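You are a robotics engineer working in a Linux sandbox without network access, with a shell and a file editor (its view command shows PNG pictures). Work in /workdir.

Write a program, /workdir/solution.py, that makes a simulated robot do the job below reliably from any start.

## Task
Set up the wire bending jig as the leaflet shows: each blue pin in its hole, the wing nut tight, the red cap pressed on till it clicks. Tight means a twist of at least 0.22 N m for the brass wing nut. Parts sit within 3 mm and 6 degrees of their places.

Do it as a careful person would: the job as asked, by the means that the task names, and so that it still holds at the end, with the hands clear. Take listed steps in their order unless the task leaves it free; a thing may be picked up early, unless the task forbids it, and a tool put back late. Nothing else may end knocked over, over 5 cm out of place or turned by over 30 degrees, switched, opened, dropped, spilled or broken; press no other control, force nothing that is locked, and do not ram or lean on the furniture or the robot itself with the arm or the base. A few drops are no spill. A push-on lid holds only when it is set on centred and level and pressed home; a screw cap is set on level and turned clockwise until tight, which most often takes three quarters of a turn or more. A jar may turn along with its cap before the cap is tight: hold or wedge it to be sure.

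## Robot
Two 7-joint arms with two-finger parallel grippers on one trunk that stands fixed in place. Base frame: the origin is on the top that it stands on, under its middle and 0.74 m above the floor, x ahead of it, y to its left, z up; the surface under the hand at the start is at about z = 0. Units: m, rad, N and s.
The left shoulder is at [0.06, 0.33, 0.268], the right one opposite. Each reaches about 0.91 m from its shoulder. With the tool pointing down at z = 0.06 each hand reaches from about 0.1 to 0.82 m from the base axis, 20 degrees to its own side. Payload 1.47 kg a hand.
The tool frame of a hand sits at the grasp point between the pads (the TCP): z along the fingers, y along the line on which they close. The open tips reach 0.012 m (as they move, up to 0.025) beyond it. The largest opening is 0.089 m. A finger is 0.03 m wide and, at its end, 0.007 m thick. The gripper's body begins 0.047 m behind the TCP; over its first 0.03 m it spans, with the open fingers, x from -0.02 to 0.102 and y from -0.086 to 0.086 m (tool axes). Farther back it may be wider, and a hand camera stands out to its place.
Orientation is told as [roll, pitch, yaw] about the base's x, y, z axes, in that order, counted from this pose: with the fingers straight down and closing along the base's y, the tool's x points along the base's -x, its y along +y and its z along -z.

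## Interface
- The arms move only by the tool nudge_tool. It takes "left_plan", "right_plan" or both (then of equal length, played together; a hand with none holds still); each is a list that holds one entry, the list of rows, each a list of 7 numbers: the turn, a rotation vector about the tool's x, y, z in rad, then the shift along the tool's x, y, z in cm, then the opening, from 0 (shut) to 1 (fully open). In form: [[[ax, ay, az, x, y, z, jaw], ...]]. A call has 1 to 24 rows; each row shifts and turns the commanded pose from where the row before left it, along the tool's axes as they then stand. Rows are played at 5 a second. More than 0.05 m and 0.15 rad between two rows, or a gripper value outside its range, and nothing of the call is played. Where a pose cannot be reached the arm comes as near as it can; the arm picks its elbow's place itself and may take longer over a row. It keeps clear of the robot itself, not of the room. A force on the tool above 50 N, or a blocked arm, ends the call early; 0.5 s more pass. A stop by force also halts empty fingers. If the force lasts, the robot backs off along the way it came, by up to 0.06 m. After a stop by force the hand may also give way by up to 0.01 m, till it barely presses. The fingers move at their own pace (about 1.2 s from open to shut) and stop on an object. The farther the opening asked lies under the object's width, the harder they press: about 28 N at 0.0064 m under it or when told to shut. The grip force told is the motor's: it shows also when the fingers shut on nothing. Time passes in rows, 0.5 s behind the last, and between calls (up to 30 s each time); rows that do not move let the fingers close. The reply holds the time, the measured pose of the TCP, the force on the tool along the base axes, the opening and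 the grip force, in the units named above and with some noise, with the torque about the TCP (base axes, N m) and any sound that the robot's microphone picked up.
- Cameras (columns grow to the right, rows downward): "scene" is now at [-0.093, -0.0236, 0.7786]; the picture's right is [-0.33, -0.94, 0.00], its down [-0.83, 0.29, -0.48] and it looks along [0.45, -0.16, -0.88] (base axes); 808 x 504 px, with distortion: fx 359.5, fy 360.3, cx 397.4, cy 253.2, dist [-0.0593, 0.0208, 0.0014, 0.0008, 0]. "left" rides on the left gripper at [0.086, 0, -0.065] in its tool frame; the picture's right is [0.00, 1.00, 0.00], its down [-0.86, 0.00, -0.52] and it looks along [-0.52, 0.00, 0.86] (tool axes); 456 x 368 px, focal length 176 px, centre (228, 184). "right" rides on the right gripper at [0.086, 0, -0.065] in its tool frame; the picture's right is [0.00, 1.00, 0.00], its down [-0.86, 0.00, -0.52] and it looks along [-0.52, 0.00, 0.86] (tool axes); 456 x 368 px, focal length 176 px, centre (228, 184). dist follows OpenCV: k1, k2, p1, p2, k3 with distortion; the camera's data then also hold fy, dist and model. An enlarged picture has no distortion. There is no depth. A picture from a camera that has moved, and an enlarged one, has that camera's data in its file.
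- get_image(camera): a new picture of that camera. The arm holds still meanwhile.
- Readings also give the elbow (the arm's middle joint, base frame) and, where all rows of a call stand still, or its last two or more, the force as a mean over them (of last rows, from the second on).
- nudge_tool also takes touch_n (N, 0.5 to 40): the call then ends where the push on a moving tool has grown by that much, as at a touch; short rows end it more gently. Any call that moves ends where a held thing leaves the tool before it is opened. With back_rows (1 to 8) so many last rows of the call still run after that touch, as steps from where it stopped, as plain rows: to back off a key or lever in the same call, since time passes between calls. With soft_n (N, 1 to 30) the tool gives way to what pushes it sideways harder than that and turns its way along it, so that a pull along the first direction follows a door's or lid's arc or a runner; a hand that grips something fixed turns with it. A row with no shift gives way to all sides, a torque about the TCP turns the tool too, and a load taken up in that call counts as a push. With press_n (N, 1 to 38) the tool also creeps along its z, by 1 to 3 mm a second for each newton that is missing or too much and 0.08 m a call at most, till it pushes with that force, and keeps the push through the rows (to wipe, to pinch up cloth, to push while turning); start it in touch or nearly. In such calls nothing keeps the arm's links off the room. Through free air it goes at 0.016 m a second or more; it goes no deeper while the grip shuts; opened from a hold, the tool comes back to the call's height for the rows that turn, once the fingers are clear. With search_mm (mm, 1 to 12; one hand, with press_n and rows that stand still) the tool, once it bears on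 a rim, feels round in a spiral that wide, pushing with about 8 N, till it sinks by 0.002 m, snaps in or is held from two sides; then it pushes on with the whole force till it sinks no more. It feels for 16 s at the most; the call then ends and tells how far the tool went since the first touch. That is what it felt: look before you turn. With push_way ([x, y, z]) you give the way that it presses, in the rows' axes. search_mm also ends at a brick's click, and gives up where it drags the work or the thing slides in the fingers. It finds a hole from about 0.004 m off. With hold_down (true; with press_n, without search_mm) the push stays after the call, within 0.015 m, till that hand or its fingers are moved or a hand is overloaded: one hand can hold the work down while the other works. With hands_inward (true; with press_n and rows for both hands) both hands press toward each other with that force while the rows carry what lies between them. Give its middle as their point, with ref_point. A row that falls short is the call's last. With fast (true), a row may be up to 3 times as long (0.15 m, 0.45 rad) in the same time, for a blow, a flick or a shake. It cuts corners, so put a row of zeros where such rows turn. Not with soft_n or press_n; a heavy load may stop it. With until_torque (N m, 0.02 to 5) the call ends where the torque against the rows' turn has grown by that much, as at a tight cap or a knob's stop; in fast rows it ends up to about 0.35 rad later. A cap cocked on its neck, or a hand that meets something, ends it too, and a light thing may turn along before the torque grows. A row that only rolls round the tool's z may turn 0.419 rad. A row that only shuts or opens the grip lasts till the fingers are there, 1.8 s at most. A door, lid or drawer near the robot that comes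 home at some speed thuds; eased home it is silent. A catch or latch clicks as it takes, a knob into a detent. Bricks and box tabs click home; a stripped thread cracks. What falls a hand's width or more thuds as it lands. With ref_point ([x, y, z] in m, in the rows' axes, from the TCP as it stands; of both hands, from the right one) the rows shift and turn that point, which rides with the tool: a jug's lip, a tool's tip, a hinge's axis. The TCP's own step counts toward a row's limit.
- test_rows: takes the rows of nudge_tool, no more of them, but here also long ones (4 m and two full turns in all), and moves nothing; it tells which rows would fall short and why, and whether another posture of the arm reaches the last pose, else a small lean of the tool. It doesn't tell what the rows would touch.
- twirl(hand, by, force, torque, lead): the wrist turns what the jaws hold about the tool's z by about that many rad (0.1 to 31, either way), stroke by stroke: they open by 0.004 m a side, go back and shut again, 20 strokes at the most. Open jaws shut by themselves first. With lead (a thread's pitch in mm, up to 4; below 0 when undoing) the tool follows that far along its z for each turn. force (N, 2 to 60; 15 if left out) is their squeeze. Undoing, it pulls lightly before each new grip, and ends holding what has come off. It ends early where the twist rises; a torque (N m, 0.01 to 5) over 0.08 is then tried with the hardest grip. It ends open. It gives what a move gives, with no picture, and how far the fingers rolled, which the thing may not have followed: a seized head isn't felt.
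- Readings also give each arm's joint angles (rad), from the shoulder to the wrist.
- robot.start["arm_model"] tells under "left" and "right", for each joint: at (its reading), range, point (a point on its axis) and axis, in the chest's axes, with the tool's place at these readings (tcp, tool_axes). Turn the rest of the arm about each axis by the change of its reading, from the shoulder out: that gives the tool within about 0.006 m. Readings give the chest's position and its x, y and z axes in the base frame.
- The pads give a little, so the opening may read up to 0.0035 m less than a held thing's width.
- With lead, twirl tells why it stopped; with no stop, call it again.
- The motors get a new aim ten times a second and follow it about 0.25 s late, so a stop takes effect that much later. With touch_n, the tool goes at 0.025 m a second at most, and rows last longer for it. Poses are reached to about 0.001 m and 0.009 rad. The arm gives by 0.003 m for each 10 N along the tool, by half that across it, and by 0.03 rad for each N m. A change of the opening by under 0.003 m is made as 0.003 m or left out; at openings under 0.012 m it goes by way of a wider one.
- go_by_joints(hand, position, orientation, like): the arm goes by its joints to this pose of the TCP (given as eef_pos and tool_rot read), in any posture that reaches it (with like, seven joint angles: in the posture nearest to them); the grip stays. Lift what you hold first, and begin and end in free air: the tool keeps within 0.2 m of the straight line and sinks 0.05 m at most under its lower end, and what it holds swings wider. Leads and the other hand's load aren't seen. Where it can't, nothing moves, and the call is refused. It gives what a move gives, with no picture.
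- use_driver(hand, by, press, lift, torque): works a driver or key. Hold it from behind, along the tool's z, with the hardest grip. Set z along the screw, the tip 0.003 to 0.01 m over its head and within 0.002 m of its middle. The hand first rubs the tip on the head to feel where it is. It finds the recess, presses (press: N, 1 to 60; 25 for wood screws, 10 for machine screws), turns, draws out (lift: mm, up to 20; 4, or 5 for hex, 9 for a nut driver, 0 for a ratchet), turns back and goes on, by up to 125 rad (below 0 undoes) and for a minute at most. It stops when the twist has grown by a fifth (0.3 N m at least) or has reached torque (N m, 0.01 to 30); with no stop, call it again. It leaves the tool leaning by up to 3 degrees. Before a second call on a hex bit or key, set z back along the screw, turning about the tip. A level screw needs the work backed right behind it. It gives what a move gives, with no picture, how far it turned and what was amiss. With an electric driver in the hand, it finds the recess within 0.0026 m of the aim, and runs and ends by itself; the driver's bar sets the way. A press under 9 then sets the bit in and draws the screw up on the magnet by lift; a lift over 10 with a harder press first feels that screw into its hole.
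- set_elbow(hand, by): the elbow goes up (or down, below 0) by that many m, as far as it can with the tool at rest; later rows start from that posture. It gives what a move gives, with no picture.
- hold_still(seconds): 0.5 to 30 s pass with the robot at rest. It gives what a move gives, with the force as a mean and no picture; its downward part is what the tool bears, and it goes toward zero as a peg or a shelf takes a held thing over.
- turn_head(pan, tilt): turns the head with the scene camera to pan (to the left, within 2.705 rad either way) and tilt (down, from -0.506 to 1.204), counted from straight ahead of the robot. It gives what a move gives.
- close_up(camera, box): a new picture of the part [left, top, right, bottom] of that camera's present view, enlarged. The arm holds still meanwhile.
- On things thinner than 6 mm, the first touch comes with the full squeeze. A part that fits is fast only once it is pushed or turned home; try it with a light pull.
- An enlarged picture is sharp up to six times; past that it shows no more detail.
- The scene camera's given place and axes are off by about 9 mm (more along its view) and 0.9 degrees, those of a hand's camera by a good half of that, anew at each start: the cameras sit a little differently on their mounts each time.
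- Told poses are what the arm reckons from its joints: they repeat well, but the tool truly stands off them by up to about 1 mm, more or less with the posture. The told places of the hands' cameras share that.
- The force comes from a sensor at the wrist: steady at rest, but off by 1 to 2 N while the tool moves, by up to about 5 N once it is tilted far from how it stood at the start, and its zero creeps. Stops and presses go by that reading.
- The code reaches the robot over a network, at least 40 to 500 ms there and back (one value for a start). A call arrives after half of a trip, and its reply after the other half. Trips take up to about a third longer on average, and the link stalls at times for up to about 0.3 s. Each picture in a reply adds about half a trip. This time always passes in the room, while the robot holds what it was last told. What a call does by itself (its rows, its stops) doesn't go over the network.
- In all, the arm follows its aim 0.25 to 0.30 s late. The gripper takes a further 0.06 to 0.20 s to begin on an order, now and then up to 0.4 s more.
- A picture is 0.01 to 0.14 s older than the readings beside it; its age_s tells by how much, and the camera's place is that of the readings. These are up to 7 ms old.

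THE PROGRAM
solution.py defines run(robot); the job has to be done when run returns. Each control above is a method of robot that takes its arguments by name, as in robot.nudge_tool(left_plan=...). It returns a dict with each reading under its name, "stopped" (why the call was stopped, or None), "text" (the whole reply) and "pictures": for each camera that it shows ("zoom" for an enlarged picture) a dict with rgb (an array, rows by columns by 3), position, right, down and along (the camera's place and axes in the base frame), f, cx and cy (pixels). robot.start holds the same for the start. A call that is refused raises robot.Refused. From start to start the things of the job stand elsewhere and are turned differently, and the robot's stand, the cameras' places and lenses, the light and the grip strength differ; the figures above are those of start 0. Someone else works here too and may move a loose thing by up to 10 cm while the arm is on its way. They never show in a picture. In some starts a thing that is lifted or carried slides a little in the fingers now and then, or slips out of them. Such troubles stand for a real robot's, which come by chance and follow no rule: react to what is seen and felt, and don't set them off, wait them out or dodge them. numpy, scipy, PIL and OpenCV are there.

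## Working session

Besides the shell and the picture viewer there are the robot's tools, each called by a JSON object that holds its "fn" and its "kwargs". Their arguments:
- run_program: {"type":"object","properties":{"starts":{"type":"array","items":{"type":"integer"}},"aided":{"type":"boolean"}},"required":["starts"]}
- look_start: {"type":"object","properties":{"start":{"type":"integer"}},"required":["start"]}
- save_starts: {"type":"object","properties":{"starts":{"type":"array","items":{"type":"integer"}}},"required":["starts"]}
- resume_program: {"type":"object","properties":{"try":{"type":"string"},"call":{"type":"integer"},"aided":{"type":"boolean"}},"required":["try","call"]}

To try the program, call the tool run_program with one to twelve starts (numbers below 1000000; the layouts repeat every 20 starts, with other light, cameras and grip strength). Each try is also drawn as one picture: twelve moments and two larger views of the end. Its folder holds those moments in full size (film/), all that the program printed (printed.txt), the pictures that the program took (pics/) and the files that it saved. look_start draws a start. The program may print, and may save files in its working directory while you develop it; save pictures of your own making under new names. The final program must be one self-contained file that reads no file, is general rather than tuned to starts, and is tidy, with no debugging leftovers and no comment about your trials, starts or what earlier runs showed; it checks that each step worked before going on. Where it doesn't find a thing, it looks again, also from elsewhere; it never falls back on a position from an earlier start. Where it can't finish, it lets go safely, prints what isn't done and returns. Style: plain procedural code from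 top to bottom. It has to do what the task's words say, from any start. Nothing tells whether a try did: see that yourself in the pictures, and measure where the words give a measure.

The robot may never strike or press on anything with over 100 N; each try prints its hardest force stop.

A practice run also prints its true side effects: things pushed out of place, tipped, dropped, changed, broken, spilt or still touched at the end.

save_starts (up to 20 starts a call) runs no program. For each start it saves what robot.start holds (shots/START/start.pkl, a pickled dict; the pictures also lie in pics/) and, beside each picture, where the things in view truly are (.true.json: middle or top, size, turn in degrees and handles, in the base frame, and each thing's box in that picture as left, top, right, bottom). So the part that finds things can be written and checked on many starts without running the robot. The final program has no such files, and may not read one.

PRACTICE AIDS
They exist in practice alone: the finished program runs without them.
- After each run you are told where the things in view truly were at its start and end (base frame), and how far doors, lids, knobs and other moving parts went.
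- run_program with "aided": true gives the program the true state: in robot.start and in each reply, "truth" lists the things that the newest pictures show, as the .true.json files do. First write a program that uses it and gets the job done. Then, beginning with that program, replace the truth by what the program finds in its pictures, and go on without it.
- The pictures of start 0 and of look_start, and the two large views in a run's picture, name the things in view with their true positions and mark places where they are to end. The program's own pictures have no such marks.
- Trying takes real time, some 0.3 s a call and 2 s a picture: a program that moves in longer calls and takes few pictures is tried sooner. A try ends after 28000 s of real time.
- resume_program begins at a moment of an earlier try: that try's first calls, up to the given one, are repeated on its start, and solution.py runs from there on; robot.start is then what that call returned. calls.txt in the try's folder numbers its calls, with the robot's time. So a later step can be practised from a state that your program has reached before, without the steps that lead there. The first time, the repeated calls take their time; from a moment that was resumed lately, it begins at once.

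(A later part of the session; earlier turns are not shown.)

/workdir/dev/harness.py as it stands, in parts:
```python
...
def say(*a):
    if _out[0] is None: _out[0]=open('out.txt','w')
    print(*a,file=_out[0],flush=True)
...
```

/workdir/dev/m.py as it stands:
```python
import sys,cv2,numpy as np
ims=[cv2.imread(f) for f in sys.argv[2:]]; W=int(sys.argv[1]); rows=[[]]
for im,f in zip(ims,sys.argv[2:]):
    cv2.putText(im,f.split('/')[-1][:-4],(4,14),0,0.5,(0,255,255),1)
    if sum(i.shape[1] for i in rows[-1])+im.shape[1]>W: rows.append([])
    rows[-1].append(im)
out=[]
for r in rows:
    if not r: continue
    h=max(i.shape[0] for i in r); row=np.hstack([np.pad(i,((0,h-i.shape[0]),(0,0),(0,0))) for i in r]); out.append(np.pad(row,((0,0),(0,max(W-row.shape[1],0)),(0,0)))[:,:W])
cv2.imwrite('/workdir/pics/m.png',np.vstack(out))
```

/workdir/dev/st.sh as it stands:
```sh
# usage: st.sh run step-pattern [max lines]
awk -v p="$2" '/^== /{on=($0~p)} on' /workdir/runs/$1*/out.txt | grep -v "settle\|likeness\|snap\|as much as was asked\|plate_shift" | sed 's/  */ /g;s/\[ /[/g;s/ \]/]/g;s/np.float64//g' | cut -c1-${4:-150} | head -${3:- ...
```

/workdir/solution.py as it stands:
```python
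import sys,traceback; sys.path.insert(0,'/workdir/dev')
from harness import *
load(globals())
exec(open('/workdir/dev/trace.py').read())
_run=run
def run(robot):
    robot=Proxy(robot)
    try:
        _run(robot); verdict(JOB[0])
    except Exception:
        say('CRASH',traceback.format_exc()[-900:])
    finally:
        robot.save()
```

```bash
cd /workdir; cat src/s09_plan.py src/s10_handle.py
```

```text
# ---------------------------------------------------------------- choosing how to move a part

STEEPEST = np.radians(66)


def holds_of(grip, symmetry):
    """The ways to apply a grip: tool poses in the part's frame, their costs, and the tool's attitudes with each one's number."""
    if "holds" not in grip:
        middle = grip["patch"].mean(0)
        side = unit(np.cross(grip["axis"], UP if abs(grip["axis"][2]) < 0.5 else np.eye(3)[1]))
        level = np.array([side, grip["axis"], np.cross(side, grip["axis"])]).T
        spun = symmetry in ("round", "ends") and grip["axis"][2] == 0
        pitches = [0.0] if symmetry in ("round", "ends") and not spun else np.radians(np.arange(0, 360, 7.5))
        attitudes = np.concatenate([level @ about("z", flip) @ about("y", np.array(pitches)) for flip in (0, np.pi)[:2 - spun]])
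        offsets = grid(np.arange(-24, 25, 4), [0], np.arange(-12, 15, 1.5)) * MM - fingertip(grip["width"]) * UP
        numbers = np.repeat(np.arange(len(attitudes)), len(offsets))
        tools = pose(middle, attitudes[numbers]) @ pose(np.tile(offsets, (len(attitudes), 1)))
        local = (grip["patch"] - tools[:, None, :3, 3]) @ tools[:, :3, :3]
        inset = np.minimum(15 * MM - np.abs(local[..., 0]), fingertip(grip["width"]) - local[..., 2])
        share = ramp(inset, 0, MM) / np.maximum(ramp(inset, 0, MM).sum(1, keepdims=True), 1e-9)
        centre = share @ (grip["patch"] - middle)
        extent = np.sqrt(np.maximum(share @ length(grip["patch"] - middle) ** 2 - length(centre) ** 2, 0))
        costs = (grip["cost"] + 2 * ramp(extent, 4.5 * MM, MM) + 1.5 * ramp(inset.max(1), 7 * MM, 2 * MM)
                 + 30 * length(centre) + 40 * np.abs(np.tile(offsets[:, 0], len(attitudes))))
        keep = (extent > MM) & (inset.max(1) > 2.5 * MM) & ((inset.min(1) > 0) | (not grip["whole"]))
        grip["holds"] = dict(tools=tools[keep], costs=costs[keep], attitudes=pose(middle, attitudes), numbers=numbers[keep])
    return grip["holds"]


def equals(model, frame, flips=False):
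    """The poses in which a part looks the same as at frame, those end over end only if asked."""
    count = {"round": 24, "ends": 24, "half": 2}.get(model["symmetry"], 1)
    frames = frame @ pose(axes=about("z", np.arange(count) * 2 * np.pi / count))
    return np.concatenate([frames, frames @ pose(axes=about("x", np.pi))]) if flips and model["symmetry"] == "ends" else frames


def nearest_equal(model, frame, near):
    """Of the poses in which a part looks as at frame, the one that is turned least from near."""
    if model["symmetry"] in ("round", "ends"):
        axis = frame[:3, 2] * (-1 if model["symmetry"] == "ends" and frame[:3, 2] @ near[:3, 2] < 0 else 1)
        return pose(frame[:3, 3], turn(unit(np.cross(near[:3, 2], axis)) * angle_between(near[:3, 2], axis)) @ near[:3, :3])
    return min(equals(model, frame), key=lambda other: length(turn_of(other[:3, :3] @ near[:3, :3].T)))


def squared_up(model, frame):
    """A part that all but stands on an end is taken to do so; any other round part is spun so that its y axis is level."""
    axes = frame[:3, :3]
    if model["symmetry"] == "ends" and axes[2, 2] < 0:
        axes = axes @ about("x", np.pi)
    if abs(axes[2, 2]) > np.cos(0.04):
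        axes = turn(np.cross(axes[:, 2], UP * np.sign(axes[2, 2]))) @ axes
    elif model["symmetry"] in ("round", "ends"):
        level = unit(np.cross(UP, axes[:, 2]))
        axes = np.array([np.cross(level, axes[:, 2]), level, axes[:, 2]]).T
    return pose(frame[:3, 3], axes)


def tilt_costs(grip, tools):
    """Leaning costs; the fingers come straight down, so the line they close on has to be nearly level."""
    lean, roll = angle_between(tools[..., :3, 2], -UP), np.abs(tools[..., 2, 1])
    level = roll < (grip["opening"] - grip["width"] - 4 * MM) / (32 * MM)
    return np.where((lean < STEEPEST) & level, 0.3 * lean + 0.8 * lean ** 2 + 3 * roll, np.inf)


def drop_costs(frames):
    return 400 * (frames[:, 2, 3] - frames[:, 2, 3].min())


def clearance_costs(room, tools, points, needs):
    placed = apply(tools, points)
    spare = (placed[..., 2:] - height_at(room["near"], placed) - needs[:, None]).min(1)
    return np.where(spare[:, 0] > 0, 0.6 * ramp(spare[:, 0], 2 * MM, 0) + (spare[:, 1:] < 0) @ [1.0, 0.4], np.inf)


def rough_costs(job, hand, grip, holds, ends, room, limit):
    """For either end of a move, each hold and each pose of the part there: a cost that is mostly under the exact one."""
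    points, needs = gripper_points(*grip["openings"])
    few = np.union1d(ConvexHull(points).vertices[::3], np.flatnonzero(points[:, 2] > points[:, 2].max() - 0.1 * MM)[::4])
    attitudes = [frames @ holds["attitudes"][:, None] @ pose(-0.022 * UP) for frames in ends]
    costs = [tilt_costs(grip, tools) + drop_costs(frames) for tools, frames in zip(attitudes, ends)]
    for end in (0, 1):
        fine = costs[end] + costs[1 - end].min(1, keepdims=True) + holds["costs"].min() < limit
        costs[end][~fine] = np.inf
        if fine.any():
            costs[end][fine] += reach_costs(job, hand, attitudes[end][fine], room, grip["openings"])[0]
    costs = [cost[holds["numbers"]] for cost in costs]
    for end in (0, 1):
        fine = costs[end] + (costs[1 - end].min(1) + holds["costs"])[:, None] < limit
        costs[end][~fine] = np.inf
        for rows, columns in zip(*(np.array_split(index, fine.sum() // 10000 + 1) for index in np.nonzero(fine))):
            costs[end][rows, columns] += clearance_costs(room, ends[end][columns] @ holds["tools"][rows], points[few], needs[few])
    return costs


def best_hold(job, hand, grip, holds, ends, room, limit):
    """The cheapest hold, if under limit, that suits one of the part's poses at either end of a move.
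    Rough costs are replaced by exact ones for as long as they promise better."""
    costs = rough_costs(job, hand, grip, holds, ends, room, limit)
    exact, best = [np.zeros(cost.shape, bool) for cost in costs], None
    for _ in range(50):
        totals = holds["costs"] + costs[0].min(1) + costs[1].min(1)
        rows = np.argsort(totals)[:50]
        rows = rows[totals[rows] < limit]
        if not len(rows):
            break
        choices = [cost[rows].argmin(1) for cost in costs]
        for frames, cost, known, columns in zip(ends, costs, exact, choices):
            fresh = rows[~known[rows, columns]], columns[~known[rows, columns]]
            if len(fresh[0]):
                tools = frames[fresh[1]] @ holds["tools"][fresh[0]]
                cost[fresh] = (tilt_costs(grip, tools) + drop_costs(frames)[fresh[1]] + reach_costs(job, hand, tools, room, grip["openings"])[0]
                               + clearance_costs(room, tools, *gripper_points(*grip["openings"])))
                known[fresh] = True
        sums = holds["costs"][rows] + costs[0][rows, choices[0]] + costs[1][rows, choices[1]]
        k = sums.argmin()
        if sums[k] < limit:
            best = dict(cost=sums[k], hand=hand, grip=grip, tool=holds["tools"][rows[k]],
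                        source=ends[0][choices[0][k]], target=ends[1][choices[1][k]])
            limit = sums[k] - 0.2
    return best


def best_move(job, part, targets, room, limit, for_screwing=False):
    """The cheapest way, if under limit, to take a part to one of targets; for screwing it must be held along its axis."""
    model, best = PARTS[part["kind"]], None
    ends = equals(model, part["frame"]), targets
    for hand in sorted(HANDS, key=lambda hand: length(job[hand]["points"][0] - part["frame"][:3, 3])):
        for grip in model["grips"][:1 if for_screwing else None]:
            holds = holds_of(grip, model["symmetry"])
            if for_screwing:
                centred = (holds["tools"][:, 2, 2] < -0.9999) & (length(holds["tools"][:, :2, 3]) < 0.1 * MM)
                holds = dict(holds, costs=np.where(centred, holds["costs"], np.inf))
            best = best_hold(job, hand, grip, holds, ends, room, best["cost"] - 0.2 if best else limit) or best
    return best


def free_spots(job, part):
    """A clear spot of the board on either side of the plate."""
    clear = np.abs(heights_of(job, part) - BOARD_TOP) < MM
    spots = []
    for side in (1, -1):
        places = apply(job["plate"], grid(np.arange(-130, 21, 10), side * np.arange(150, 380, 10), [-22]) * MM)
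        space = height_at(cv2.distanceTransform(clear.astype(np.uint8), cv2.DIST_L2, 5), places) * MM
        spots.append(places[np.argmax(np.minimum(space, 0.06) - 0.1 * length(places - apply(job["plate"], [0, side * 0.19, 0])))])
    return spots


def reachable_from_top(job, frames, room):
    """For poses of a part on its side, whether a hand can lean over toward its top to take it and stand it up."""
    yaws = np.arctan2(frames[:, 1, 2], frames[:, 0, 2])
    leanings = [pose(frames[:, :3, 3], axes) @ pose(-0.022 * UP) for axes in (facing(yaws, 1.05), facing(yaws + np.pi, -0.52))]
    points, needs = gripper_points(0.03)
    behind = points[:, 2] < -0.02
    return np.min([reach_costs(job, hand, tools, room)[0] + clearance_costs(room, tools, points[behind], needs[behind])
                   for hand in HANDS for tools in leanings], axis=0) < 3


def lying_at(model, spots, attitude, yaws):
    corners = model["corners"] @ attitude.T
    lying = pose(-np.r_[(corners.min(0) + corners.max(0))[:2] / 2, corners[:, 2].min()], attitude)
    return np.array([pose(spot, about("z", yaw)) @ lying for spot in spots for yaw in yaws])


def resting_poses(job, part, rest, room):
    """The poses in that attitude at which a part can be let go, on a free spot of the board or a trifle over it.
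    A squat round part will also right itself if it is stood on its rim a little tipped."""
    model, spots, yaws = PARTS[part["kind"]], free_spots(job, part), np.radians(np.arange(0, 360, 30))
    if rest is CRADLED:
        return equals(model, job["plate"] @ CRADLED)
    spun = model["symmetry"] in ("round", "ends") and rest is UPRIGHT
    frames = lying_at(model, spots, rest, [0.0] if spun else yaws)
    if spun and part["kind"] != "pin":
        frames = np.concatenate([frames, lying_at(model, spots, about("y", 0.5), yaws)])
    elif abs(rest[2, 2]) < 0.1:
        handy = reachable_from_top(job, frames, room)
        frames = frames[handy] if handy.any() else frames
    frames = np.concatenate([equals(model, frame, True) for frame in frames])
    frames = frames[headroom(room["bare"], frames, model["skin"]) > -MM]
    return frames if spun or model["symmetry"] == "ends" else np.concatenate([frames, shifted(frames, 4 * MM * UP)])


def pinches(model, frame):
    """Tool poses all round a part as it lies in which the pads, closing on a level line, touch it opposite each other
    and not with their very rims; also the part's width at each, and each one's cost."""
    points = apply(frame, np.vstack([skin(solid, 2 * MM) for solid in model["solids"]]))
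    offsets, found = grid(np.arange(-24, 25, 2), [0], np.arange(-12, 15, 1.5)) * MM - fingertip(0.02) * UP, []
    for yaw, pitch in np.radians(grid(np.arange(0, 180, 10), np.arange(-60, 61, 15))):
        attitude = pose(points.mean(0), facing(yaw, pitch))
        x, y, z = apply(inverse(attitude), points).T
        inset = np.minimum(15 * MM - np.abs(x - offsets[:, :1]), fingertip(0.02) - z + offsets[:, 2:])
        ends, centres, spreads, flaws = [], [], [], 0
        for side in (y, -y):
            end = np.where(inset > 1.2 * MM, side, -1).max(1)
            touching = (inset > 1.2 * MM) & (side > end[:, None] - 0.6 * MM)
            means = touching @ np.c_[x, z, x * x + z * z] / np.maximum(touching.sum(1, keepdims=True), 1)
            ends.append(end)
            centres.append(means[:, :2])
            spreads.append(np.sqrt(np.maximum(means[:, 2] - length(means[:, :2]) ** 2, 0)))
            flaws = flaws + np.where(np.where(inset > -1.2 * MM, side, -1).max(1) > end + MM, np.inf, 0)
            flaws = flaws + 0.6 * ramp(spreads[-1], 3 * MM, 0) + ramp((touching * inset).max(1), 6 * MM, MM)
        widths = ends[0] + ends[1]
        skews = (length(centres[0] - centres[1]) - spreads[0] - spreads[1]).clip(0) / widths.clip(MM)
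        costs = flaws + 8 * skews + 40 * length(centres[0] + centres[1]) + 0.8 * pitch ** 2
        keep = np.isfinite(costs) & (skews < 0.35) & (widths > 6 * MM) & (widths < 70 * MM)
        tools = attitude @ pose((offsets + np.outer(ends[0] - ends[1], [0, 0.5, 0]))[keep])
        found += [(tools @ pose(axes=about("z", flip)), widths[keep], costs[keep]) for flip in (0, np.pi)]
    return (np.concatenate(column) for column in zip(*found))


def makeshift_move(job, part, room):
    """The best way to take a part that lies too awkwardly for its own grips, only to set it down elsewhere; or None."""
    tools, widths, costs = pinches(PARTS[part["kind"]], part["frame"])
    sizes, best = np.ceil(widths / (4 * MM)) * 4, None
    for size in np.unique(sizes):
        pinch, index = grip((0, 1, 0), size, 0), np.flatnonzero(sizes == size)
        points, needs = gripper_points(pinch["width"] - 4 * MM, pinch["opening"])
        tips = points[:, 2] > points[:, 2].max() - MM
        index = index[np.isfinite(clearance_costs(room, tools[index], points[tips], needs[tips]))]
        index = index[foot_room(job, tools[index], pinch["openings"]) > 0.008]
        index = index[np.argsort(costs[index])[:1500]]
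        cramped = clearance_costs(room, tools[index], points, needs)
        for hand in HANDS if len(index) else ():
            totals = costs[index] + cramped + reach_costs(job, hand, tools[index], room, pinch["openings"])[0]
            if totals.min() < (best["cost"] if best else np.inf):
                best = dict(cost=totals.min(), hand=hand, grip=pinch, source=part["frame"],
                            tool=inverse(part["frame"]) @ tools[index[totals.argmin()]])
    return best


def plan_move(job, part, seat=None):
    """The best next move of a part: to its seat on the plate if one is given, or else to where it is easier to take."""
    model, room = PARTS[part["kind"]], room_of(job, part)
    rests = [resting_poses(job, part, rest, room) for rest in model["rests"]]
    for limit in (1.2, 2.5, 4, 6, 9, 14, 25):
        if limit == 25 and part["rest"] == np.inf:
            move = makeshift_move(job, part, room)
            if move:
                return dict(move, rest=len(rests))
        move = seat is not None and best_move(job, part, equals(model, seat, True), room, limit, part["kind"] == "nut")
        if move:
            return dict(move, rest=None)
        for rank, frames in enumerate(rests):
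            spare = limit - 2.5 - 4 * rank
            move = rank < part["rest"] and spare > 0 and len(frames) and best_move(job, part, frames, room, spare)
            if move:
                return dict(move, rest=rank)
    return None


# ---------------------------------------------------------------- picking up and setting down

def holding(job, hand):
    """Whether the part is still between the fingers; if not, it is given up for lost."""
    arm = job[hand]
    if arm["held"] is not None and opening_of(job, hand) < 3 * MM:
        arm["held"]["rest"], arm["held"], job["stale"] = np.inf, None, True
    return arm["held"] is not None


def let_go(job, hand):
    """Open the fingers a little and lift them clear."""
    arm = job[hand]
    if holding(job, hand):
        arm["held"]["frame"], arm["held"] = tool_of(job, hand) @ arm["hold"], None
    set_jaw(job, hand, arm["release"])
    rise(job, hand, 0.05, 0.01)


def middle_of(model, frame):
    return apply(frame, (model["corners"].min(0) + model["corners"].max(0)) / 2)


def pick(job, part, move):
    """Take a part as planned after a last look at it; tells whether the hand has it."""
    hand, model, source = move["hand"], PARTS[part["kind"]], move["source"]
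    arm, way = job[hand], ways_up(job, (source @ move["tool"])[None], move["grip"]["openings"])[0]
    hover = shifted(source @ move["tool"], 0.055 * way)
    set_jaw(job, hand, WIDEST if foot_room(job, hover[None], [WIDEST])[0] > 0.012 else move["grip"]["opening"])
    if not travel(job, hand, hover, solve(arm, hover[None])[0][0], room_of(job)):
        return False
    view = hand_view(job, hand, middle_of(model, source), min(model["radius"] + 0.025, 0.12), heights_of(job, part))
    seen = settle(model, source, [view], [0.05, 0.05, 0.05, 2 * MM, 2 * MM, 0.7 * MM])[0]
    if likeness(model, seen, [view], 0.35) < 0.5 or apart(seen, source) > 4 * MM or turn_apart(model, seen, source) > 0.2:
        return False
    goal = shifted(source @ move["tool"], seen[:3, 3] - source[:3, 3])
    arm["release"] = move["grip"]["opening"]
    set_jaw(job, hand, arm["release"])
    if slide(job, hand, shifted(goal, 0.045 * way)):
        slide(job, hand, goal, 0.005, touch_n=6)
    if apart(tool_of(job, hand), goal) < 2.5 * MM:
        set_jaw(job, hand, 0.0)
        arm["held"], arm["hold"], part["frame"] = part, inverse(move["tool"]), None
        lifted = holding(job, hand) and rise(job, hand, 0.055, 0.01, touch_n=15)
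        if lifted and check_hold(job, hand):
            return True
        if holding(job, hand):
            slide(job, hand, goal, 0.005, touch_n=5)
        part["frame"] = source
    job["refused"].append((hand, goal))
    let_go(job, hand)
    return False


def check_hold(job, hand):
    """Measure how the part lies in the fingers, where it may have slid; tells whether it shows there."""
    arm = job[hand]
    if not holding(job, hand):
        return False
    model, tool = PARTS[arm["held"]["kind"]], tool_of(job, hand)
    view = hand_view(job, hand, middle_of(model, tool @ arm["hold"]), min(model["radius"] + 0.016, 0.1))
    tool = view["told"] @ inverse(LENS)
    own = dict(view, camera=LENS @ arm["mount"], blockers=finger_blockers(np.eye(4), opening_of(job, hand)))
    seen, share = settle(model, arm["hold"], [own], [0.02, 0.1, 0.02, 2 * MM, 0.5 * MM, 1.5 * MM])
    if share < 0.7:
        guesses = inverse(tool) @ np.array(search(model, [view], apply(tool, arm["hold"][:3, 3]), 0.014))
        fits = [settle(model, refine(model, guess, [own], (4, 3, 2, 1.4, 1)), [own], [0.3] * 3 + [8 * MM] * 3) for guess in guesses]
        seen, share = max(fits + [(seen, share)], key=lambda fit: fit[1] - 0.3 * turn_apart(model, fit[0], arm["hold"]) - 12 * apart(fit[0], arm["hold"]))
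    if share > 0.55:
        arm["hold"] = nearest_equal(model, seen, arm["hold"])
    return holding(job, hand) and share > 0.55


def plate_shift(job, hand, target):
    """The small motion that takes the plate from its mapped pose to where the hand sees it in its present posture."""
    sight_plate(job, [hand_view(job, hand, (target + apply(job["plate"], hole(2, 2))) / 2, 0.12, heights_of(job))])
    return job["sighted"] @ inverse(job["plate"])


def handiest(job, hand, targets, room):
    """The one of a part's target poses that the hand can best bring it to as it now holds it, or None."""
    arm = job[hand]
    tools = targets @ inverse(arm["hold"])
    lean = angle_between(tools[:, :3, 2], -UP)
    fine = np.flatnonzero(lean < STEEPEST + 0.15)
    if not len(fine):
        return None
    openings = round(opening_of(job, hand), 3), arm["release"]
    costs = (reach_costs(job, hand, tools[fine], room, openings)[0] + lean[fine] ** 2 + drop_costs(targets)[fine]
             + clearance_costs(room, shifted(tools[fine], 2 * MM * UP), *gripper_points(*openings)) + 0.5 * apart(tools[fine], arm["aim"]))
    return targets[fine[costs.argmin()]] if np.isfinite(costs.min()) else None


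def line_up(job, hand, targets, height):
    """Bring the held part to that height over one of targets; returns the tool's pose with the part there, or None."""
    arm, room = job[hand], room_of(job)
    for _ in range(4):
        target = handiest(job, hand, targets, room) if holding(job, hand) else None
        if target is None:
            return None
        hover = shifted(target @ inverse(arm["hold"]), (height + 0.015) * UP)
        if not travel(job, hand, hover, solve(arm, hover[None])[0][0], room) or not check_hold(job, hand):
            continue
        model, now = PARTS[arm["held"]["kind"]], hover @ arm["hold"]
        if turn_apart(model, now, target) < 0.06 and apart(now, shifted(target, (height + 0.015) * UP)) < 3 * MM:
            wanted = nearest_equal(model, target, now)
            if on_plate(job, target):
                wanted = plate_shift(job, hand, target[:3, 3]) @ wanted
            goal = wanted @ inverse(arm["hold"])
            if slide(job, hand, shifted(goal, height * UP)):
                return goal
    return None


def set_down(job, hand, rests):
    """Put the held part down in the first of these attitudes that can be had; tells whether it could."""
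    part = job[hand]["held"]
    for rest in rests:
        goal = line_up(job, hand, resting_poses(job, part, rest, room_of(job)), 0.03) if holding(job, hand) else None
        if goal is not None:
            slide(job, hand, shifted(goal, -5 * MM * UP), 0.003, touch_n=4)
            let_go(job, hand)
            part["rest"] = next((rank for rank, other in enumerate(PARTS[part["kind"]]["rests"]) if other is rest), np.inf)
            return True
    return False


def put_aside(job, hand):
    """Free the hand: set down what it holds, if need be just as it lies in the fingers or on whatever is under it."""
    arm = job[hand]
    if holding(job, hand) and not set_down(job, hand, [*PARTS[arm["held"]["kind"]]["rests"], (arm["aim"] @ arm["hold"])[:3, :3]]):
        if holding(job, hand):
            room = room_of(job)
            spot = min(free_spots(job, arm["held"]), key=lambda spot: length(spot - arm["points"][0]))
            over = pose(spot + 0.09 * UP, facing(np.arctan2(*(spot - arm["points"][0])[1::-1])))
            travel(job, hand, over, solve(arm, over[None])[0][0], room)
            slide(job, hand, pose(arm["aim"][:3, 3] * [1, 1, 0], arm["aim"][:3, :3]), 0.005, touch_n=4)
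        let_go(job, hand)
```

```bash
cd /workdir; cat src/s11_fit.py src/s12_run.py; cat dev/trace.py
```

```text
# ---------------------------------------------------------------- fitting a part

TIGHT = 0.3
WRIST_END = 2.2


def height_over(job, hand, goal):
    return tool_of(job, hand)[2, 3] - goal[2, 3]


def downhill(job, hand):
    """The way to push so that the tool goes straight down: under load the arm gives outward as well as upward."""
    return unit(0.2 * unit((job[hand]["points"][0] - job[hand]["aim"][:3, 3]) * [1, 1, 0]) - UP)


def press(job, hand, force, rows, way=-UP, **options):
    """Push down with that force for so many rows."""
    play(job, hand, np.zeros((rows, 6)), press_n=force, push_way=(way @ job[hand]["aim"][:3, :3]).tolist(), **options)
    job[hand]["aim"] = tool_of(job, hand)


def insert(job, hand, targets, short=0.0):
    """Lower the held part into its place, or to short (m) over it; returns the tool's pose with the part home, or None."""
    for _ in range(3):
        goal = line_up(job, hand, targets, 0.04)
        if goal is None:
            return None
        slide(job, hand, shifted(goal, -2 * MM * UP), 0.003, touch_n=8)
        if holding(job, hand) and height_over(job, hand, goal) > short + 3 * MM:
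            press(job, hand, 10, 3, search_mm=3)
        if holding(job, hand) and height_over(job, hand, goal) < short + 3 * MM:
            return goal
        rise(job, hand, 0.055 - height_over(job, hand, goal), 0.005)
    return None


def winding(arm, angles):
    """The angle of the wrist's last joint, counted clockwise as seen from behind the tool."""
    return angles[..., 6] * np.sign(arm["axes"][6] @ arm["tool"][:3, 2])


def twist(job, hand, centre, angle, step=0.14, **options):
    """Turn the tool clockwise about the vertical through centre; tells whether it went all the way."""
    count = int(np.ceil(abs(angle) / step))
    turning = pose(centre, about("z", -angle / count)) @ pose(-centre)
    row = inverse(job[hand]["aim"]) @ turning @ job[hand]["aim"]
    stopped = play(job, hand, [[*turn_of(row[:3, :3]), *row[:3, 3].round(6)]] * count, **options)["stopped"]
    job[hand]["aim"] = tool_of(job, hand) if stopped or "press_n" in options else np.linalg.matrix_power(turning, count) @ job[hand]["aim"]
    return not stopped


def start_nut(job, hand, seat):
    """Set the held nut on the stud with the wrist wound back, turn it into the thread and let go; tells whether it got there."""
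    arm = job[hand]
    wound = winding(arm, solve(arm, (seat @ inverse(arm["hold"]))[None])[0][0])
    goal = insert(job, hand, (seat @ pose(axes=about("z", wound + WRIST_END)))[None], 8 * MM)
    if goal is not None:
        for _ in range(2):
            stroke = np.clip(WRIST_END - winding(arm, joints_of(job, hand)), 0.1, WRIST_END)
            twist(job, hand, (goal @ arm["hold"])[:3, 3], stroke, press_n=4, until_torque=TIGHT)
        let_go(job, hand)
    return goal is not None


def screw_down(job, part, seat):
    """Turn the nut on the stud by its hub, half a turn at a time, until it resists twice; tells whether it did."""
    grip, room = PARTS["nut"]["grips"][0], room_of(job)
    wings = pose(seat[:3, 3], about("z", np.arctan2(*part["frame"][1::-1, 0])))
    tools = equals(PARTS["nut"], wings) @ pose((fingertip(grip["width"]) - 3.5 * MM) * UP, DOWNWARD)
    ways = []
    for hand in HANDS:
        costs, angles = reach_costs(job, hand, shifted(tools, 0.05 * UP), room)
        costs += np.abs(winding(job[hand], angles) - WRIST_END + np.pi / 2) + 3 * job[hand]["parked"]
        ways += [(cost, hand, tool, posture) for cost, tool, posture in zip(costs, tools, angles)]
    _, hand, tool, angles = min(ways, key=lambda way: way[0])
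    if not travel(job, hand, shifted(tool, 0.05 * UP), angles, room):
        return False
    arm, tool, resisted = job[hand], plate_shift(job, hand, seat[:3, 3]) @ tool, 0
    centre, arm["release"] = tool[:3, 3], 52 * MM
    set_jaw(job, hand, arm["release"])
    if not (slide(job, hand, shifted(tool, 0.04 * UP)) and slide(job, hand, tool, 0.005, touch_n=6)):
        resisted = -1
    for _ in range(24):
        if resisted in (-1, 2):
            break
        set_jaw(job, hand, 0.0)
        stroke = np.clip(WRIST_END - winding(arm, joints_of(job, hand)), 0.6, 3.3)
        free = twist(job, hand, centre, min(stroke, 0.6) if resisted else stroke, 0.03 if resisted else 0.14, until_torque=TIGHT)
        say('   stroke', state(job, hand), truth_near('nut', seat[:3, 3] + [0, 0, 0.0045]))
        resisted = -1 if opening_of(job, hand) < 10 * MM else 0 if free else resisted + 1
        set_jaw(job, hand, arm["release"])
        slide(job, hand, pose(centre, about("z", np.arctan2(*arm["aim"][1::-1, 1]) - np.pi / 2) @ DOWNWARD))
        if resisted < 2 and winding(arm, joints_of(job, hand)) > WRIST_END - 0.3:
            twist(job, hand, centre, -np.pi)
    part["frame"] = pose(seat[:3, 3], arm["aim"][:3, :3] @ DOWNWARD)
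    let_go(job, hand)
    return resisted == 2


def start_cap(job, hand, seat):
    """Set the held cap on the post, press as hard as the grip bears and let go; tells whether it got there."""
    job["snapped"] = False
    goal = insert(job, hand, equals(PARTS["cap"], seat), 5 * MM)
    if goal is not None:
        press(job, hand, 16, 8, downhill(job, hand))
        let_go(job, hand)
    return goal is not None


def press_home(job, seat):
    """Press the cap on the post with the shut fingertips, ever harder, until it snaps on; tells whether it did."""
    room = room_of(job)
    tools = pose(seat[:3, 3] + (8 * MM + fingertip(0.0)) * UP, facing(np.radians(np.arange(0, 360, 45))))
    ways = []
    for hand in HANDS:
        costs, angles = reach_costs(job, hand, shifted(tools, 0.04 * UP), room)
        costs += 3 * job[hand]["parked"] + 0.2 * np.abs(angles - joints_of(job, hand)).max(1)
        ways += [(cost, hand, tool, posture) for cost, tool, posture in zip(costs, tools, angles)]
    _, hand, tool, angles = min(ways, key=lambda way: way[0])
    if not travel(job, hand, shifted(tool, 0.04 * UP), angles, room):
        return False
    set_jaw(job, hand, 0.0)
    slide(job, hand, shifted(tool, -2 * MM * UP), 0.004, touch_n=5)
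    for force in (20, 30, 38):
        if not job["snapped"]:
            press(job, hand, force, 8, downhill(job, hand))
            say('   press', force, state(job, hand), height_over(job, hand, tool) / MM)
    for _ in range(8):
        if not job["snapped"] and job["now"][hand + "_contact_force"][2] < 46:
            play(job, hand, [[0, 0, 0, *MM * downhill(job, hand) @ job[hand]["aim"][:3, :3]], [0] * 6])
            say('   push', state(job, hand), height_over(job, hand, tool) / MM)
    job[hand]["aim"] = tool_of(job, hand)
    rise(job, hand, 0.06, 0.01)
    return job["snapped"]


def sits_at(model, frame, seat, above=2.5 * MM):
    """Whether a pose is that of a part at its seat, or at most that far above it."""
    offset = frame[:3, 3] - seat[:3, 3]
    return length(offset[:2]) < 2.5 * MM and -2.5 * MM < offset[2] < above and turn_apart(model, frame, seat) < 0.1


def shows_at(job, hand, part, seat):
    """Whether the hand's camera, from where it is, shows a part at that seat."""
    model = PARTS[part["kind"]]
    set_jaw(job, hand, WIDEST)
    view = hand_view(job, hand, middle_of(model, seat), min(model["radius"] + 0.025, 0.12), heights_of(job, part))
    seen, share = settle(model, seat, [view], [0.03, 0.03, 0.1, MM, MM, 2 * MM])
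    return share > 0.6 and sits_at(model, seen, seat)


def fit(job, hand, seat):
    """Bring the held part to its seat and let go; tells whether it is seen to need nothing more."""
    part = job[hand]["held"]
    model = PARTS[part["kind"]]
    if part["kind"] == "nut":
        start_nut(job, hand, seat)
    elif part["kind"] == "cap":
        if start_cap(job, hand, seat) and job["snapped"]:
            return shows_at(job, hand, part, seat)
    elif insert(job, hand, equals(model, seat, True)) is not None:
        let_go(job, hand)
        return shows_at(job, hand, part, seat)
    put_aside(job, hand)
    return False


def finish(job, part, seat):
    """For a part that was just measured: None unless it is at or over its seat, else whether it could be made fast there."""
    model = PARTS[part["kind"]]
    if part["kind"] == "nut" and sits_at(dict(symmetry="round"), part["frame"], seat, 10 * MM):
        return screw_down(job, part, seat) and inspect(job, part) and sits_at(dict(symmetry="round"), part["frame"], seat, 1.5 * MM)
    if part["kind"] == "cap" and sits_at(dict(symmetry="ends"), part["frame"], seat, 6 * MM) and part["frame"][2, 2] > 0:
        snapped = job["snapped"] or press_home(job, seat)
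        return inspect(job, part) and sits_at(model, part["frame"], seat, 2.5 * MM if snapped else 0.8 * MM)
    return sits_at(model, part["frame"], seat) or None


# ---------------------------------------------------------------- the job

def spares_of(job, kind):
    return [part for part in loose_parts(job) if part["kind"] == kind]


def look_for(job, kind, thoroughly):
    """Find a part of that kind from the head, and failing that with the hands."""
    survey(job, SURE - 0.15 if thoroughly else DOUBTFUL)
    if not spares_of(job, kind):
        sweep(job, kind)
    if not spares_of(job, kind):
        job["mirages"].clear()


def shift_part(job, part, move):
    """Take a part and set it down as planned."""
    if pick(job, part, move):
        set_down(job, move["hand"], PARTS[part["kind"]]["rests"][move["rest"]:])
        put_aside(job, move["hand"])


def move_away(job, part):
    """Take a part that is in the way to a free spot, if it can be had."""
    part["fails"], part["rest"] = part["fails"] + 1, np.inf
    move = plan_move(job, part) if inspect(job, part) else None
    if move is not None:
        shift_part(job, part, move)


def in_the_way(job, part):
    """The loose parts that lie on the plate at none of their seats, and the neighbours of a part that could not be taken."""
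    def astray(other):
        seats = [job["plate"] @ place for _, kind, place in STEPS if kind == other["kind"]]
        return on_plate(job, other["frame"]) and apart(np.array(seats), other["frame"]).min() > 0.01

    def crowding(other):
        return part["fails"] > 1 and not on_plate(job, other["frame"]) and apart(other["frame"], part["frame"]) < 0.06

    return [other for other in loose_parts(job) if other is not part and other["fails"] < 2 and (astray(other) or crowding(other))]


def attempt(job, part, place):
    """Bring a part one move nearer to its place on the plate; tells whether it is there and needs nothing more."""
    if not inspect(job, part):
        return False
    follow_plate(job)
    seat = job["plate"] @ place
    done = finish(job, part, seat)
    if done is not None:
        return done
    move = plan_move(job, part, seat)
    if move is None:
        part["fails"], part["rest"] = part["fails"] + 2, np.inf
    elif move["rest"] is not None:
        shift_part(job, part, move)
    elif pick(job, part, move):
        return fit(job, move["hand"], seat)
    else:
        part["fails"] += 1
    return False


def do_step(job, name, kind, place):
    """Fit one part of that kind at its place on the plate; tells whether it is there."""
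    searches, job["refused"] = 0, []
    for _ in range(20):
        if job["stale"] or not spares_of(job, kind):
            look_for(job, kind, searches % 3 > 0)
            searches += 1
        if not spares_of(job, kind):
            continue
        part = min(spares_of(job, kind), key=lambda part: (apart(part["frame"], job["plate"] @ place) > 0.01, part["fails"],
                                                           not on_plate(job, part["frame"]), part["rest"], -abs(part["frame"][2, 2])))
        try:
            if in_the_way(job, part):
                move_away(job, in_the_way(job, part)[0])
            elif attempt(job, part, place):
                part["done"], part["frame"] = name, part["frame"] if kind == "nut" else job["plate"] @ place
                return True
        except job["robot"].Refused:
            clear_away(job)
            job["stale"] = True
    return False


def open_steps(job):
    return [step for step in STEPS if all(part["done"] != step[0] for part in job["parts"])]


def review(job):
    """Look the jig over from the head and reopen the step of any part that no longer shows at its seat."""
    for hand in HANDS:
        park(job, hand)
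    view = scene_view(job, job["plate"][:3, 3], 0.16)
    for part in job["parts"]:
        model, views = PARTS[part["kind"]], [dict(view, heights=heights_of(job, part))]
        found, missed = agreement(model, settle(model, part["frame"], views, [0.03] * 3 + [MM] * 3)[0], views)
        if missed > 2 * found + 20:
            part["done"] = None


def clear_away(job):
    """Free the hands and take them out of the way."""
    for hand in sorted(HANDS, key=lambda hand: job[hand]["parked"]):
        try:
            put_aside(job, hand)
            park(job, hand)
        except (RuntimeError, job["robot"].Refused) as trouble:
            print(f"The {hand} hand could not be cleared away: {trouble}")


def run(robot):
    job = new_job(robot)
    try:
        get_bearings(job)
        for _ in range(2):
            if open_steps(job) and all(do_step(job, *step) for step in open_steps(job)):
                review(job)
    except (RuntimeError, robot.Refused) as trouble:
        print(f"Stopped: {trouble}")
    clear_away(job)
    left = [name for name, _, _ in open_steps(job)]
    print("Not done: " + "; ".join(left) if left else "The jig is set up as the leaflet shows.")
# wraps functions of the program with logging
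JOB=[None]; _draw=drawer(globals()); _n=[0]; _depth=[0]
def calls(): return len(JOB[0]['robot'].log)
def last_truth():
    for n,k,r in JOB[0]['robot'].log[::-1]:
        if isinstance(r,dict) and r.get('truth'): return r['truth']
    return []
def truth_near(kind,at):
    ts=[t for t in last_truth() if NAME.get(t['name'])==kind]
    if not ts: return None
    t=min(ts,key=lambda t:length(np.array(t['centre'])-at)); return '%s t%s y%s'%(((np.array(t['centre'])-at)/MM).round(1),t.get('tilt',0),t.get('yaw'))
def centre(kind,F):
    c=apply(F,PARTS[kind]['corners']); return (c.min(0)+c.max(0))/2
def tilt_of(F): return np.degrees(angle_between(F[:3,2],UP))
def shot(tag,model,frames,views):
    ims=[]
    for v in views:
        im=None
        for F,c in zip(frames,((255,0,255),(0,255,0))): im=_draw(model,F,v,1,im,c)
        ims.append(im)
    cv2.imwrite('d%03d_%s.jpg'%(calls(),tag.replace(' ','_')),np.hstack(ims)[...,::-1])
def kind_of(model): return next((k for k,m in PARTS.items() if m is model),'?')
def wrap(name,after):
    f=globals()[name]
    def g(*a,**k):
        t=time.time(); _depth[0]+=1
        try: r=f(*a,**k)
        finally: _depth[0]-=1
        m=after(r,*a,**k)
        if m is not None: say('#%d'%calls(),' '*_depth[0]+name,m,'%.0fs'%(time.time()-t) if time.time()-t>5 else '')
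        return r
    globals()[name]=g
def _lik(r,model,frame,views,*a):
    who=sys._getframe(2).f_code.co_name
    if who in('spot_parts','survey','pick') or (who=='locate' and len(views)==1): return None
    shot(who+'_'+kind_of(model),model,[frame],views); return '%s %s %.2f'%(who,kind_of(model),r)
wrap('likeness',_lik)
wrap('survey',lambda r,job,*a:[p['kind'] for p in job['parts'] if p['frame'] is None])
wrap('inspect',lambda r,job,p:(p['kind'],r) if not r else '%s at %s tilt %.0f truth %s'%(p['kind'],p['frame'][:3,3].round(3),tilt_of(p['frame']),truth_near(p['kind'],centre(p['kind'],p['frame']))))
wrap('plan_move',lambda m,job,p,*a:'FAIL' if not m else '%s w%.0f cost %.1f lean %.0f,%.0f rest %s'%(m['hand'],m['grip']['width']/MM,m['cost'],180-tilt_of(m['source']@m['tool']),180-tilt_of(m.get('target',m['source'])@m['tool']),m['rest']))
wrap('pick',lambda r,job,p,m:'%s open %.1f grip %.0f hold %s'%(r,opening_of(job,m['hand'])/MM,job['now'][m['hand']+'_gripper_force'],(job[m['hand']]['hold'][:3,3]/MM).round(1) if r else ''))
def _hold(r,job,h,*a):
    if r and job[h]['held'] is not None and np.abs(job[h]['hold'][1,3])<0.001 and _depth[0]>5: return None
    a=job[h]
    if a['held'] is None: return r
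    F=tool_of(job,h)@a['hold']; return '%s hold %s tilt %.1f truth %s'%(r,(a['hold'][:3,3]/MM).round(1),tilt_of(F),truth_near(a['held']['kind'],centre(a['held']['kind'],F)))
wrap('check_hold',_hold)
wrap('plate_shift',lambda r,job,h,t:'%s %.2f'%(((apply(r,t)-t)/MM).round(1),np.degrees(turn_of(r[:3,:3])[2])))
wrap('travel',lambda r,job,h,*a:None if r else h+' failed')
wrap('line_up',lambda r,*a:None if r is not None else 'failed')
wrap('handiest',lambda r,*a:None if r is not None else 'none')
wrap('insert',lambda r,job,h,*a:'failed' if r is None else 'over %.1f'%(height_over(job,h,r)/MM))
wrap('press',lambda r,job,h,*a,**k:state(job,h)+' '+job['now']['text'].split('\n')[-1][:200] if 'search_mm' in k else None)
wrap('set_down',lambda r,*a:r)
wrap('fit',lambda r,job,h,place:'%s'%r)
def _agr(r,model,frame,views):
    who=sys._getframe(2).f_code.co_name
    if who in('likeness','merit','<lambda>'): return None
    shot(who+'_'+kind_of(model),model,[frame],views); return '%s %s %.0f/%.0f'%(who,kind_of(model),*r)
def _set(r,model,frame,views,tol):
    who=sys._getframe(2).f_code.co_name
    if who=='locate' or (who=='check_hold' and tol[0]>0.1 ): return None
    shot(who+'_'+kind_of(model),model,[r[0]],views); return '%s %s %.2f d%s a%.1f'%(who,kind_of(model),r[1],((r[0]-frame)[:3,3]/MM).round(1),np.degrees(turn_apart(model,r[0],frame)))
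wrap('settle',_set)
for _f in ('screw_down','press_home','move_away','sweep','finish'): wrap(_f,lambda r,*a:r)
import gzip
def snap():
    job=JOB[0]; j={k:v for k,v in job.items() if k not in('robot','now')}
    pickle.dump(j,gzip.open('job%d.pkz'%calls(),'wb',1)); say('#%d snap'%calls())
def unsnap(robot,path):
    job=pickle.load(gzip.open('/workdir/runs/'+path+'.pkz')); job['robot']=robot; job['now']=robot.start; JOB[0]=job; return job
def state(job,h):
    n=job['now']; return 'z %.1f F %s T %s open %.1f j7 %.2f %s'%((tool_of(job,h)[2,3]-PLATE_TOP)/MM,n[h+'_contact_force'],n[h+'_wrist_torque'],opening_of(job,h)/MM,joints_of(job,h)[6],[l[:150] for l in n['text'].split('\n') if 'sound' in l.lower() or 'click' in l.lower() or 'heard' in l.lower()])

_ds=do_step
def do_step(job,name,*a):
    snap(); say('==',name,'t=%.0f'%job['now']['t']); t=time.time(); r=_ds(job,name,*a); say('#%d'%calls(),'STEP',name,r,'%.0fs'%(time.time()-t))
    if not r: FAILED.append(name); STEPS[:]=[s for s in STEPS if s[0]!=name]
    return True
FAILED=[]; ALL_STEPS=list(STEPS)
_ag=agreement
def agreement(model,frame,views):
    r=_ag(model,frame,views)
    if sys._getframe(1).f_code.co_name=='review': REV.append('%s %.0f/%.0f'%(kind_of(model)[:5],*r))
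    return r
REV=[]
_rv=review
def review(job):
    keep=job['parts']; job['parts']=[p for p in keep if p['done']]; _rv(job); job['parts']=keep; say('review',REV); REV.clear()
_nj=new_job
def new_job(robot):
    JOB[0]=_nj(robot); return JOB[0]
def verdict(job):
    job['robot'].get_image(camera='scene'); truth=last_truth(); bad=[]; out=[]
    for name,kind,place in ALL_STEPS:
        c=centre(kind,job['plate']@place); ts=[t for t in truth if NAME.get(t['name'])==kind]
        if not ts: bad.append(name+' unseen'); continue
        t=min(ts,key=lambda t:length(np.array(t['centre'])-c)); d=(np.array(t['centre'])-c)/MM
        if length(d)>2.2 or min(t.get('tilt',0),180-t.get('tilt',0))>3: bad.append('%s %s t%s'%(name,d.round(1),t.get('tilt')))
        if kind in('cap','nut','lever'): out.append('%s %s y%s t%s'%(kind,d.round(1),t['yaw'],t.get('tilt')))
    say('VERDICT','bad' if bad or FAILED else 'ok',FAILED,bad,out,'snaps',job['snapped'],'t=%.0f'%job['now']['t'])

wrap('follow_plate',lambda r,job:None)
_fp=follow_plate
def follow_plate(job):
    old=job['plate']; _fp(job)
    if job['plate'] is not old: say('#%d'%calls(),'FOLLOW',((job['plate']-old)[:3,3]/MM).round(1),'%.2f'%np.degrees(turn_of(job['plate'][:3,:3]@old[:3,:3].T)[2]))
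```

```bash
cd /workdir; cat > dev/build.py <<'EOF'
import glob,re,ast,builtins,sys
src=''.join(open(f).read() for f in sorted(glob.glob('/workdir/src/s[0-9][0-9]_*.py')))
src=''.join(l for l in src.splitlines(True) if not l.lstrip().startswith('say('))
tree=ast.parse(src)
top=set()
for n in tree.body:
    if isinstance(n,ast.FunctionDef): top.add(n.name)
    elif isinstance(n,(ast.Import,ast.ImportFrom)): top|={a.asname or a.name for a in n.names}
    elif isinstance(n,ast.Assign): top|={m.id for t in n.targets for m in ast.walk(t) if isinstance(m,ast.Name)}
used={m.id for m in ast.walk(tree) if isinstance(m,ast.Name) and isinstance(m.ctx,ast.Load)}
print('unused top:',sorted(top-used-{'run'}))
for f in [n for n in tree.body if isinstance(n,ast.FunctionDef)]:
    st={m.id for m in ast.walk(f) if isinstance(m,ast.Name) and isinstance(m.ctx,ast.Store)}|{m.arg for m in ast.walk(f) if isinstance(m,ast.arg)}|{m.name for m in ast.walk(f) if isinstance(m,(ast.FunctionDef,ast.ExceptHandler)) and m is not f}
    ld={m.id for m in ast.walk(f) if isinstance(m,ast.Name) and isinstance(m.ctx,ast.Load)}
    und=ld-st-top-set(dir(builtins)); un=st-ld-{'_',None}
    if und or un: print(f.name,'undefined',und,'unused',un)
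print('lines',src.count('\n'),'longest',max(map(len,src.splitlines())))
open(sys.argv[1] if len(sys.argv)>1 else '/workdir/solution.py','w').write(src)
EOF
python dev/build.py /workdir/data/built.py; sh dev/st.sh 030_start63 yellow 60 200
```

```text
unused top: []
templates undefined set() unused {'chance'}
lines 2074 longest 158
== yellow stop block t=75
#59 survey [] 29s
#65 inspect block at [0.202 0.415 0.018] tilt 22 truth [1.9 -6. 5.4] t97 y-180.0 18s
#65 plan_move left w18 cost 2.2 lean 17,38 rest None 
#72 pick False open 30.1 grip 0 hold 16s
#79 inspect block at [0.192 0.414 0.016] tilt 19 truth [2.7 -5.5 5.1] t90 y-154.0 10s
#79 plan_move left w18 cost 4.1 lean 26,45 rest None 
#86 pick False open 30.1 grip 0 hold 14s
#93 inspect block at [0.186 0.416 0.008] tilt 0 truth [2.7 -6. 6.6] t90 y-65.0 10s
#93 plan_move left w18 cost 5.3 lean 30,30 rest None 
#103 check_hold True hold [7.6 -0.1 24.1] tilt 0.6 truth [2.6 -6.3 5.7] t90 y-70.0 
#103 pick True open 17.9 grip 23 hold [7.6 -0.1 24.1] 17s
#106 check_hold True hold [7.7 -0.2 23.9] tilt 0.2 truth [-0. -5.9 6.3] t90 y-13.0 
#110 insert over -0.0 15s
#115 fit True 24s
#115 STEP yellow stop block True 140s
```

```bash
cd /workdir; ls runs/030_start63 | head -30; cd runs/030_start63; python /workdir/dev/m.py 1368 d065_locate_block.jpg d079_locate_block.jpg d093_locate_block.jpg $(ls d11[0-5]*jpg); grep -n "review" printed.txt
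```

```text
calls.txt
d065_locate_block.jpg
d068_pick_block.jpg
d079_locate_block.jpg
d082_pick_block.jpg
d093_locate_block.jpg
d096_pick_block.jpg
d103_check_hold_block.jpg
d106_check_hold_block.jpg
d115_shows_at_block.jpg
d121_locate_bar.jpg
d124_pick_bar.jpg
d131_check_hold_bar.jpg
d134_check_hold_bar.jpg
d143_shows_at_bar.jpg
d149_locate_nut.jpg
d156_pick_nut.jpg
d163_check_hold_nut.jpg
d166_check_hold_nut.jpg
d179_locate_nut.jpg
d182_pick_nut.jpg
d189_check_hold_nut.jpg
d194_check_hold_nut.jpg
d205_locate_nut.jpg
d208_pick_nut.jpg
d215_check_hold_nut.jpg
d218_check_hold_nut.jpg
d221_check_hold_nut.jpg
d224_check_hold_nut.jpg
d239_locate_nut.jpg
```

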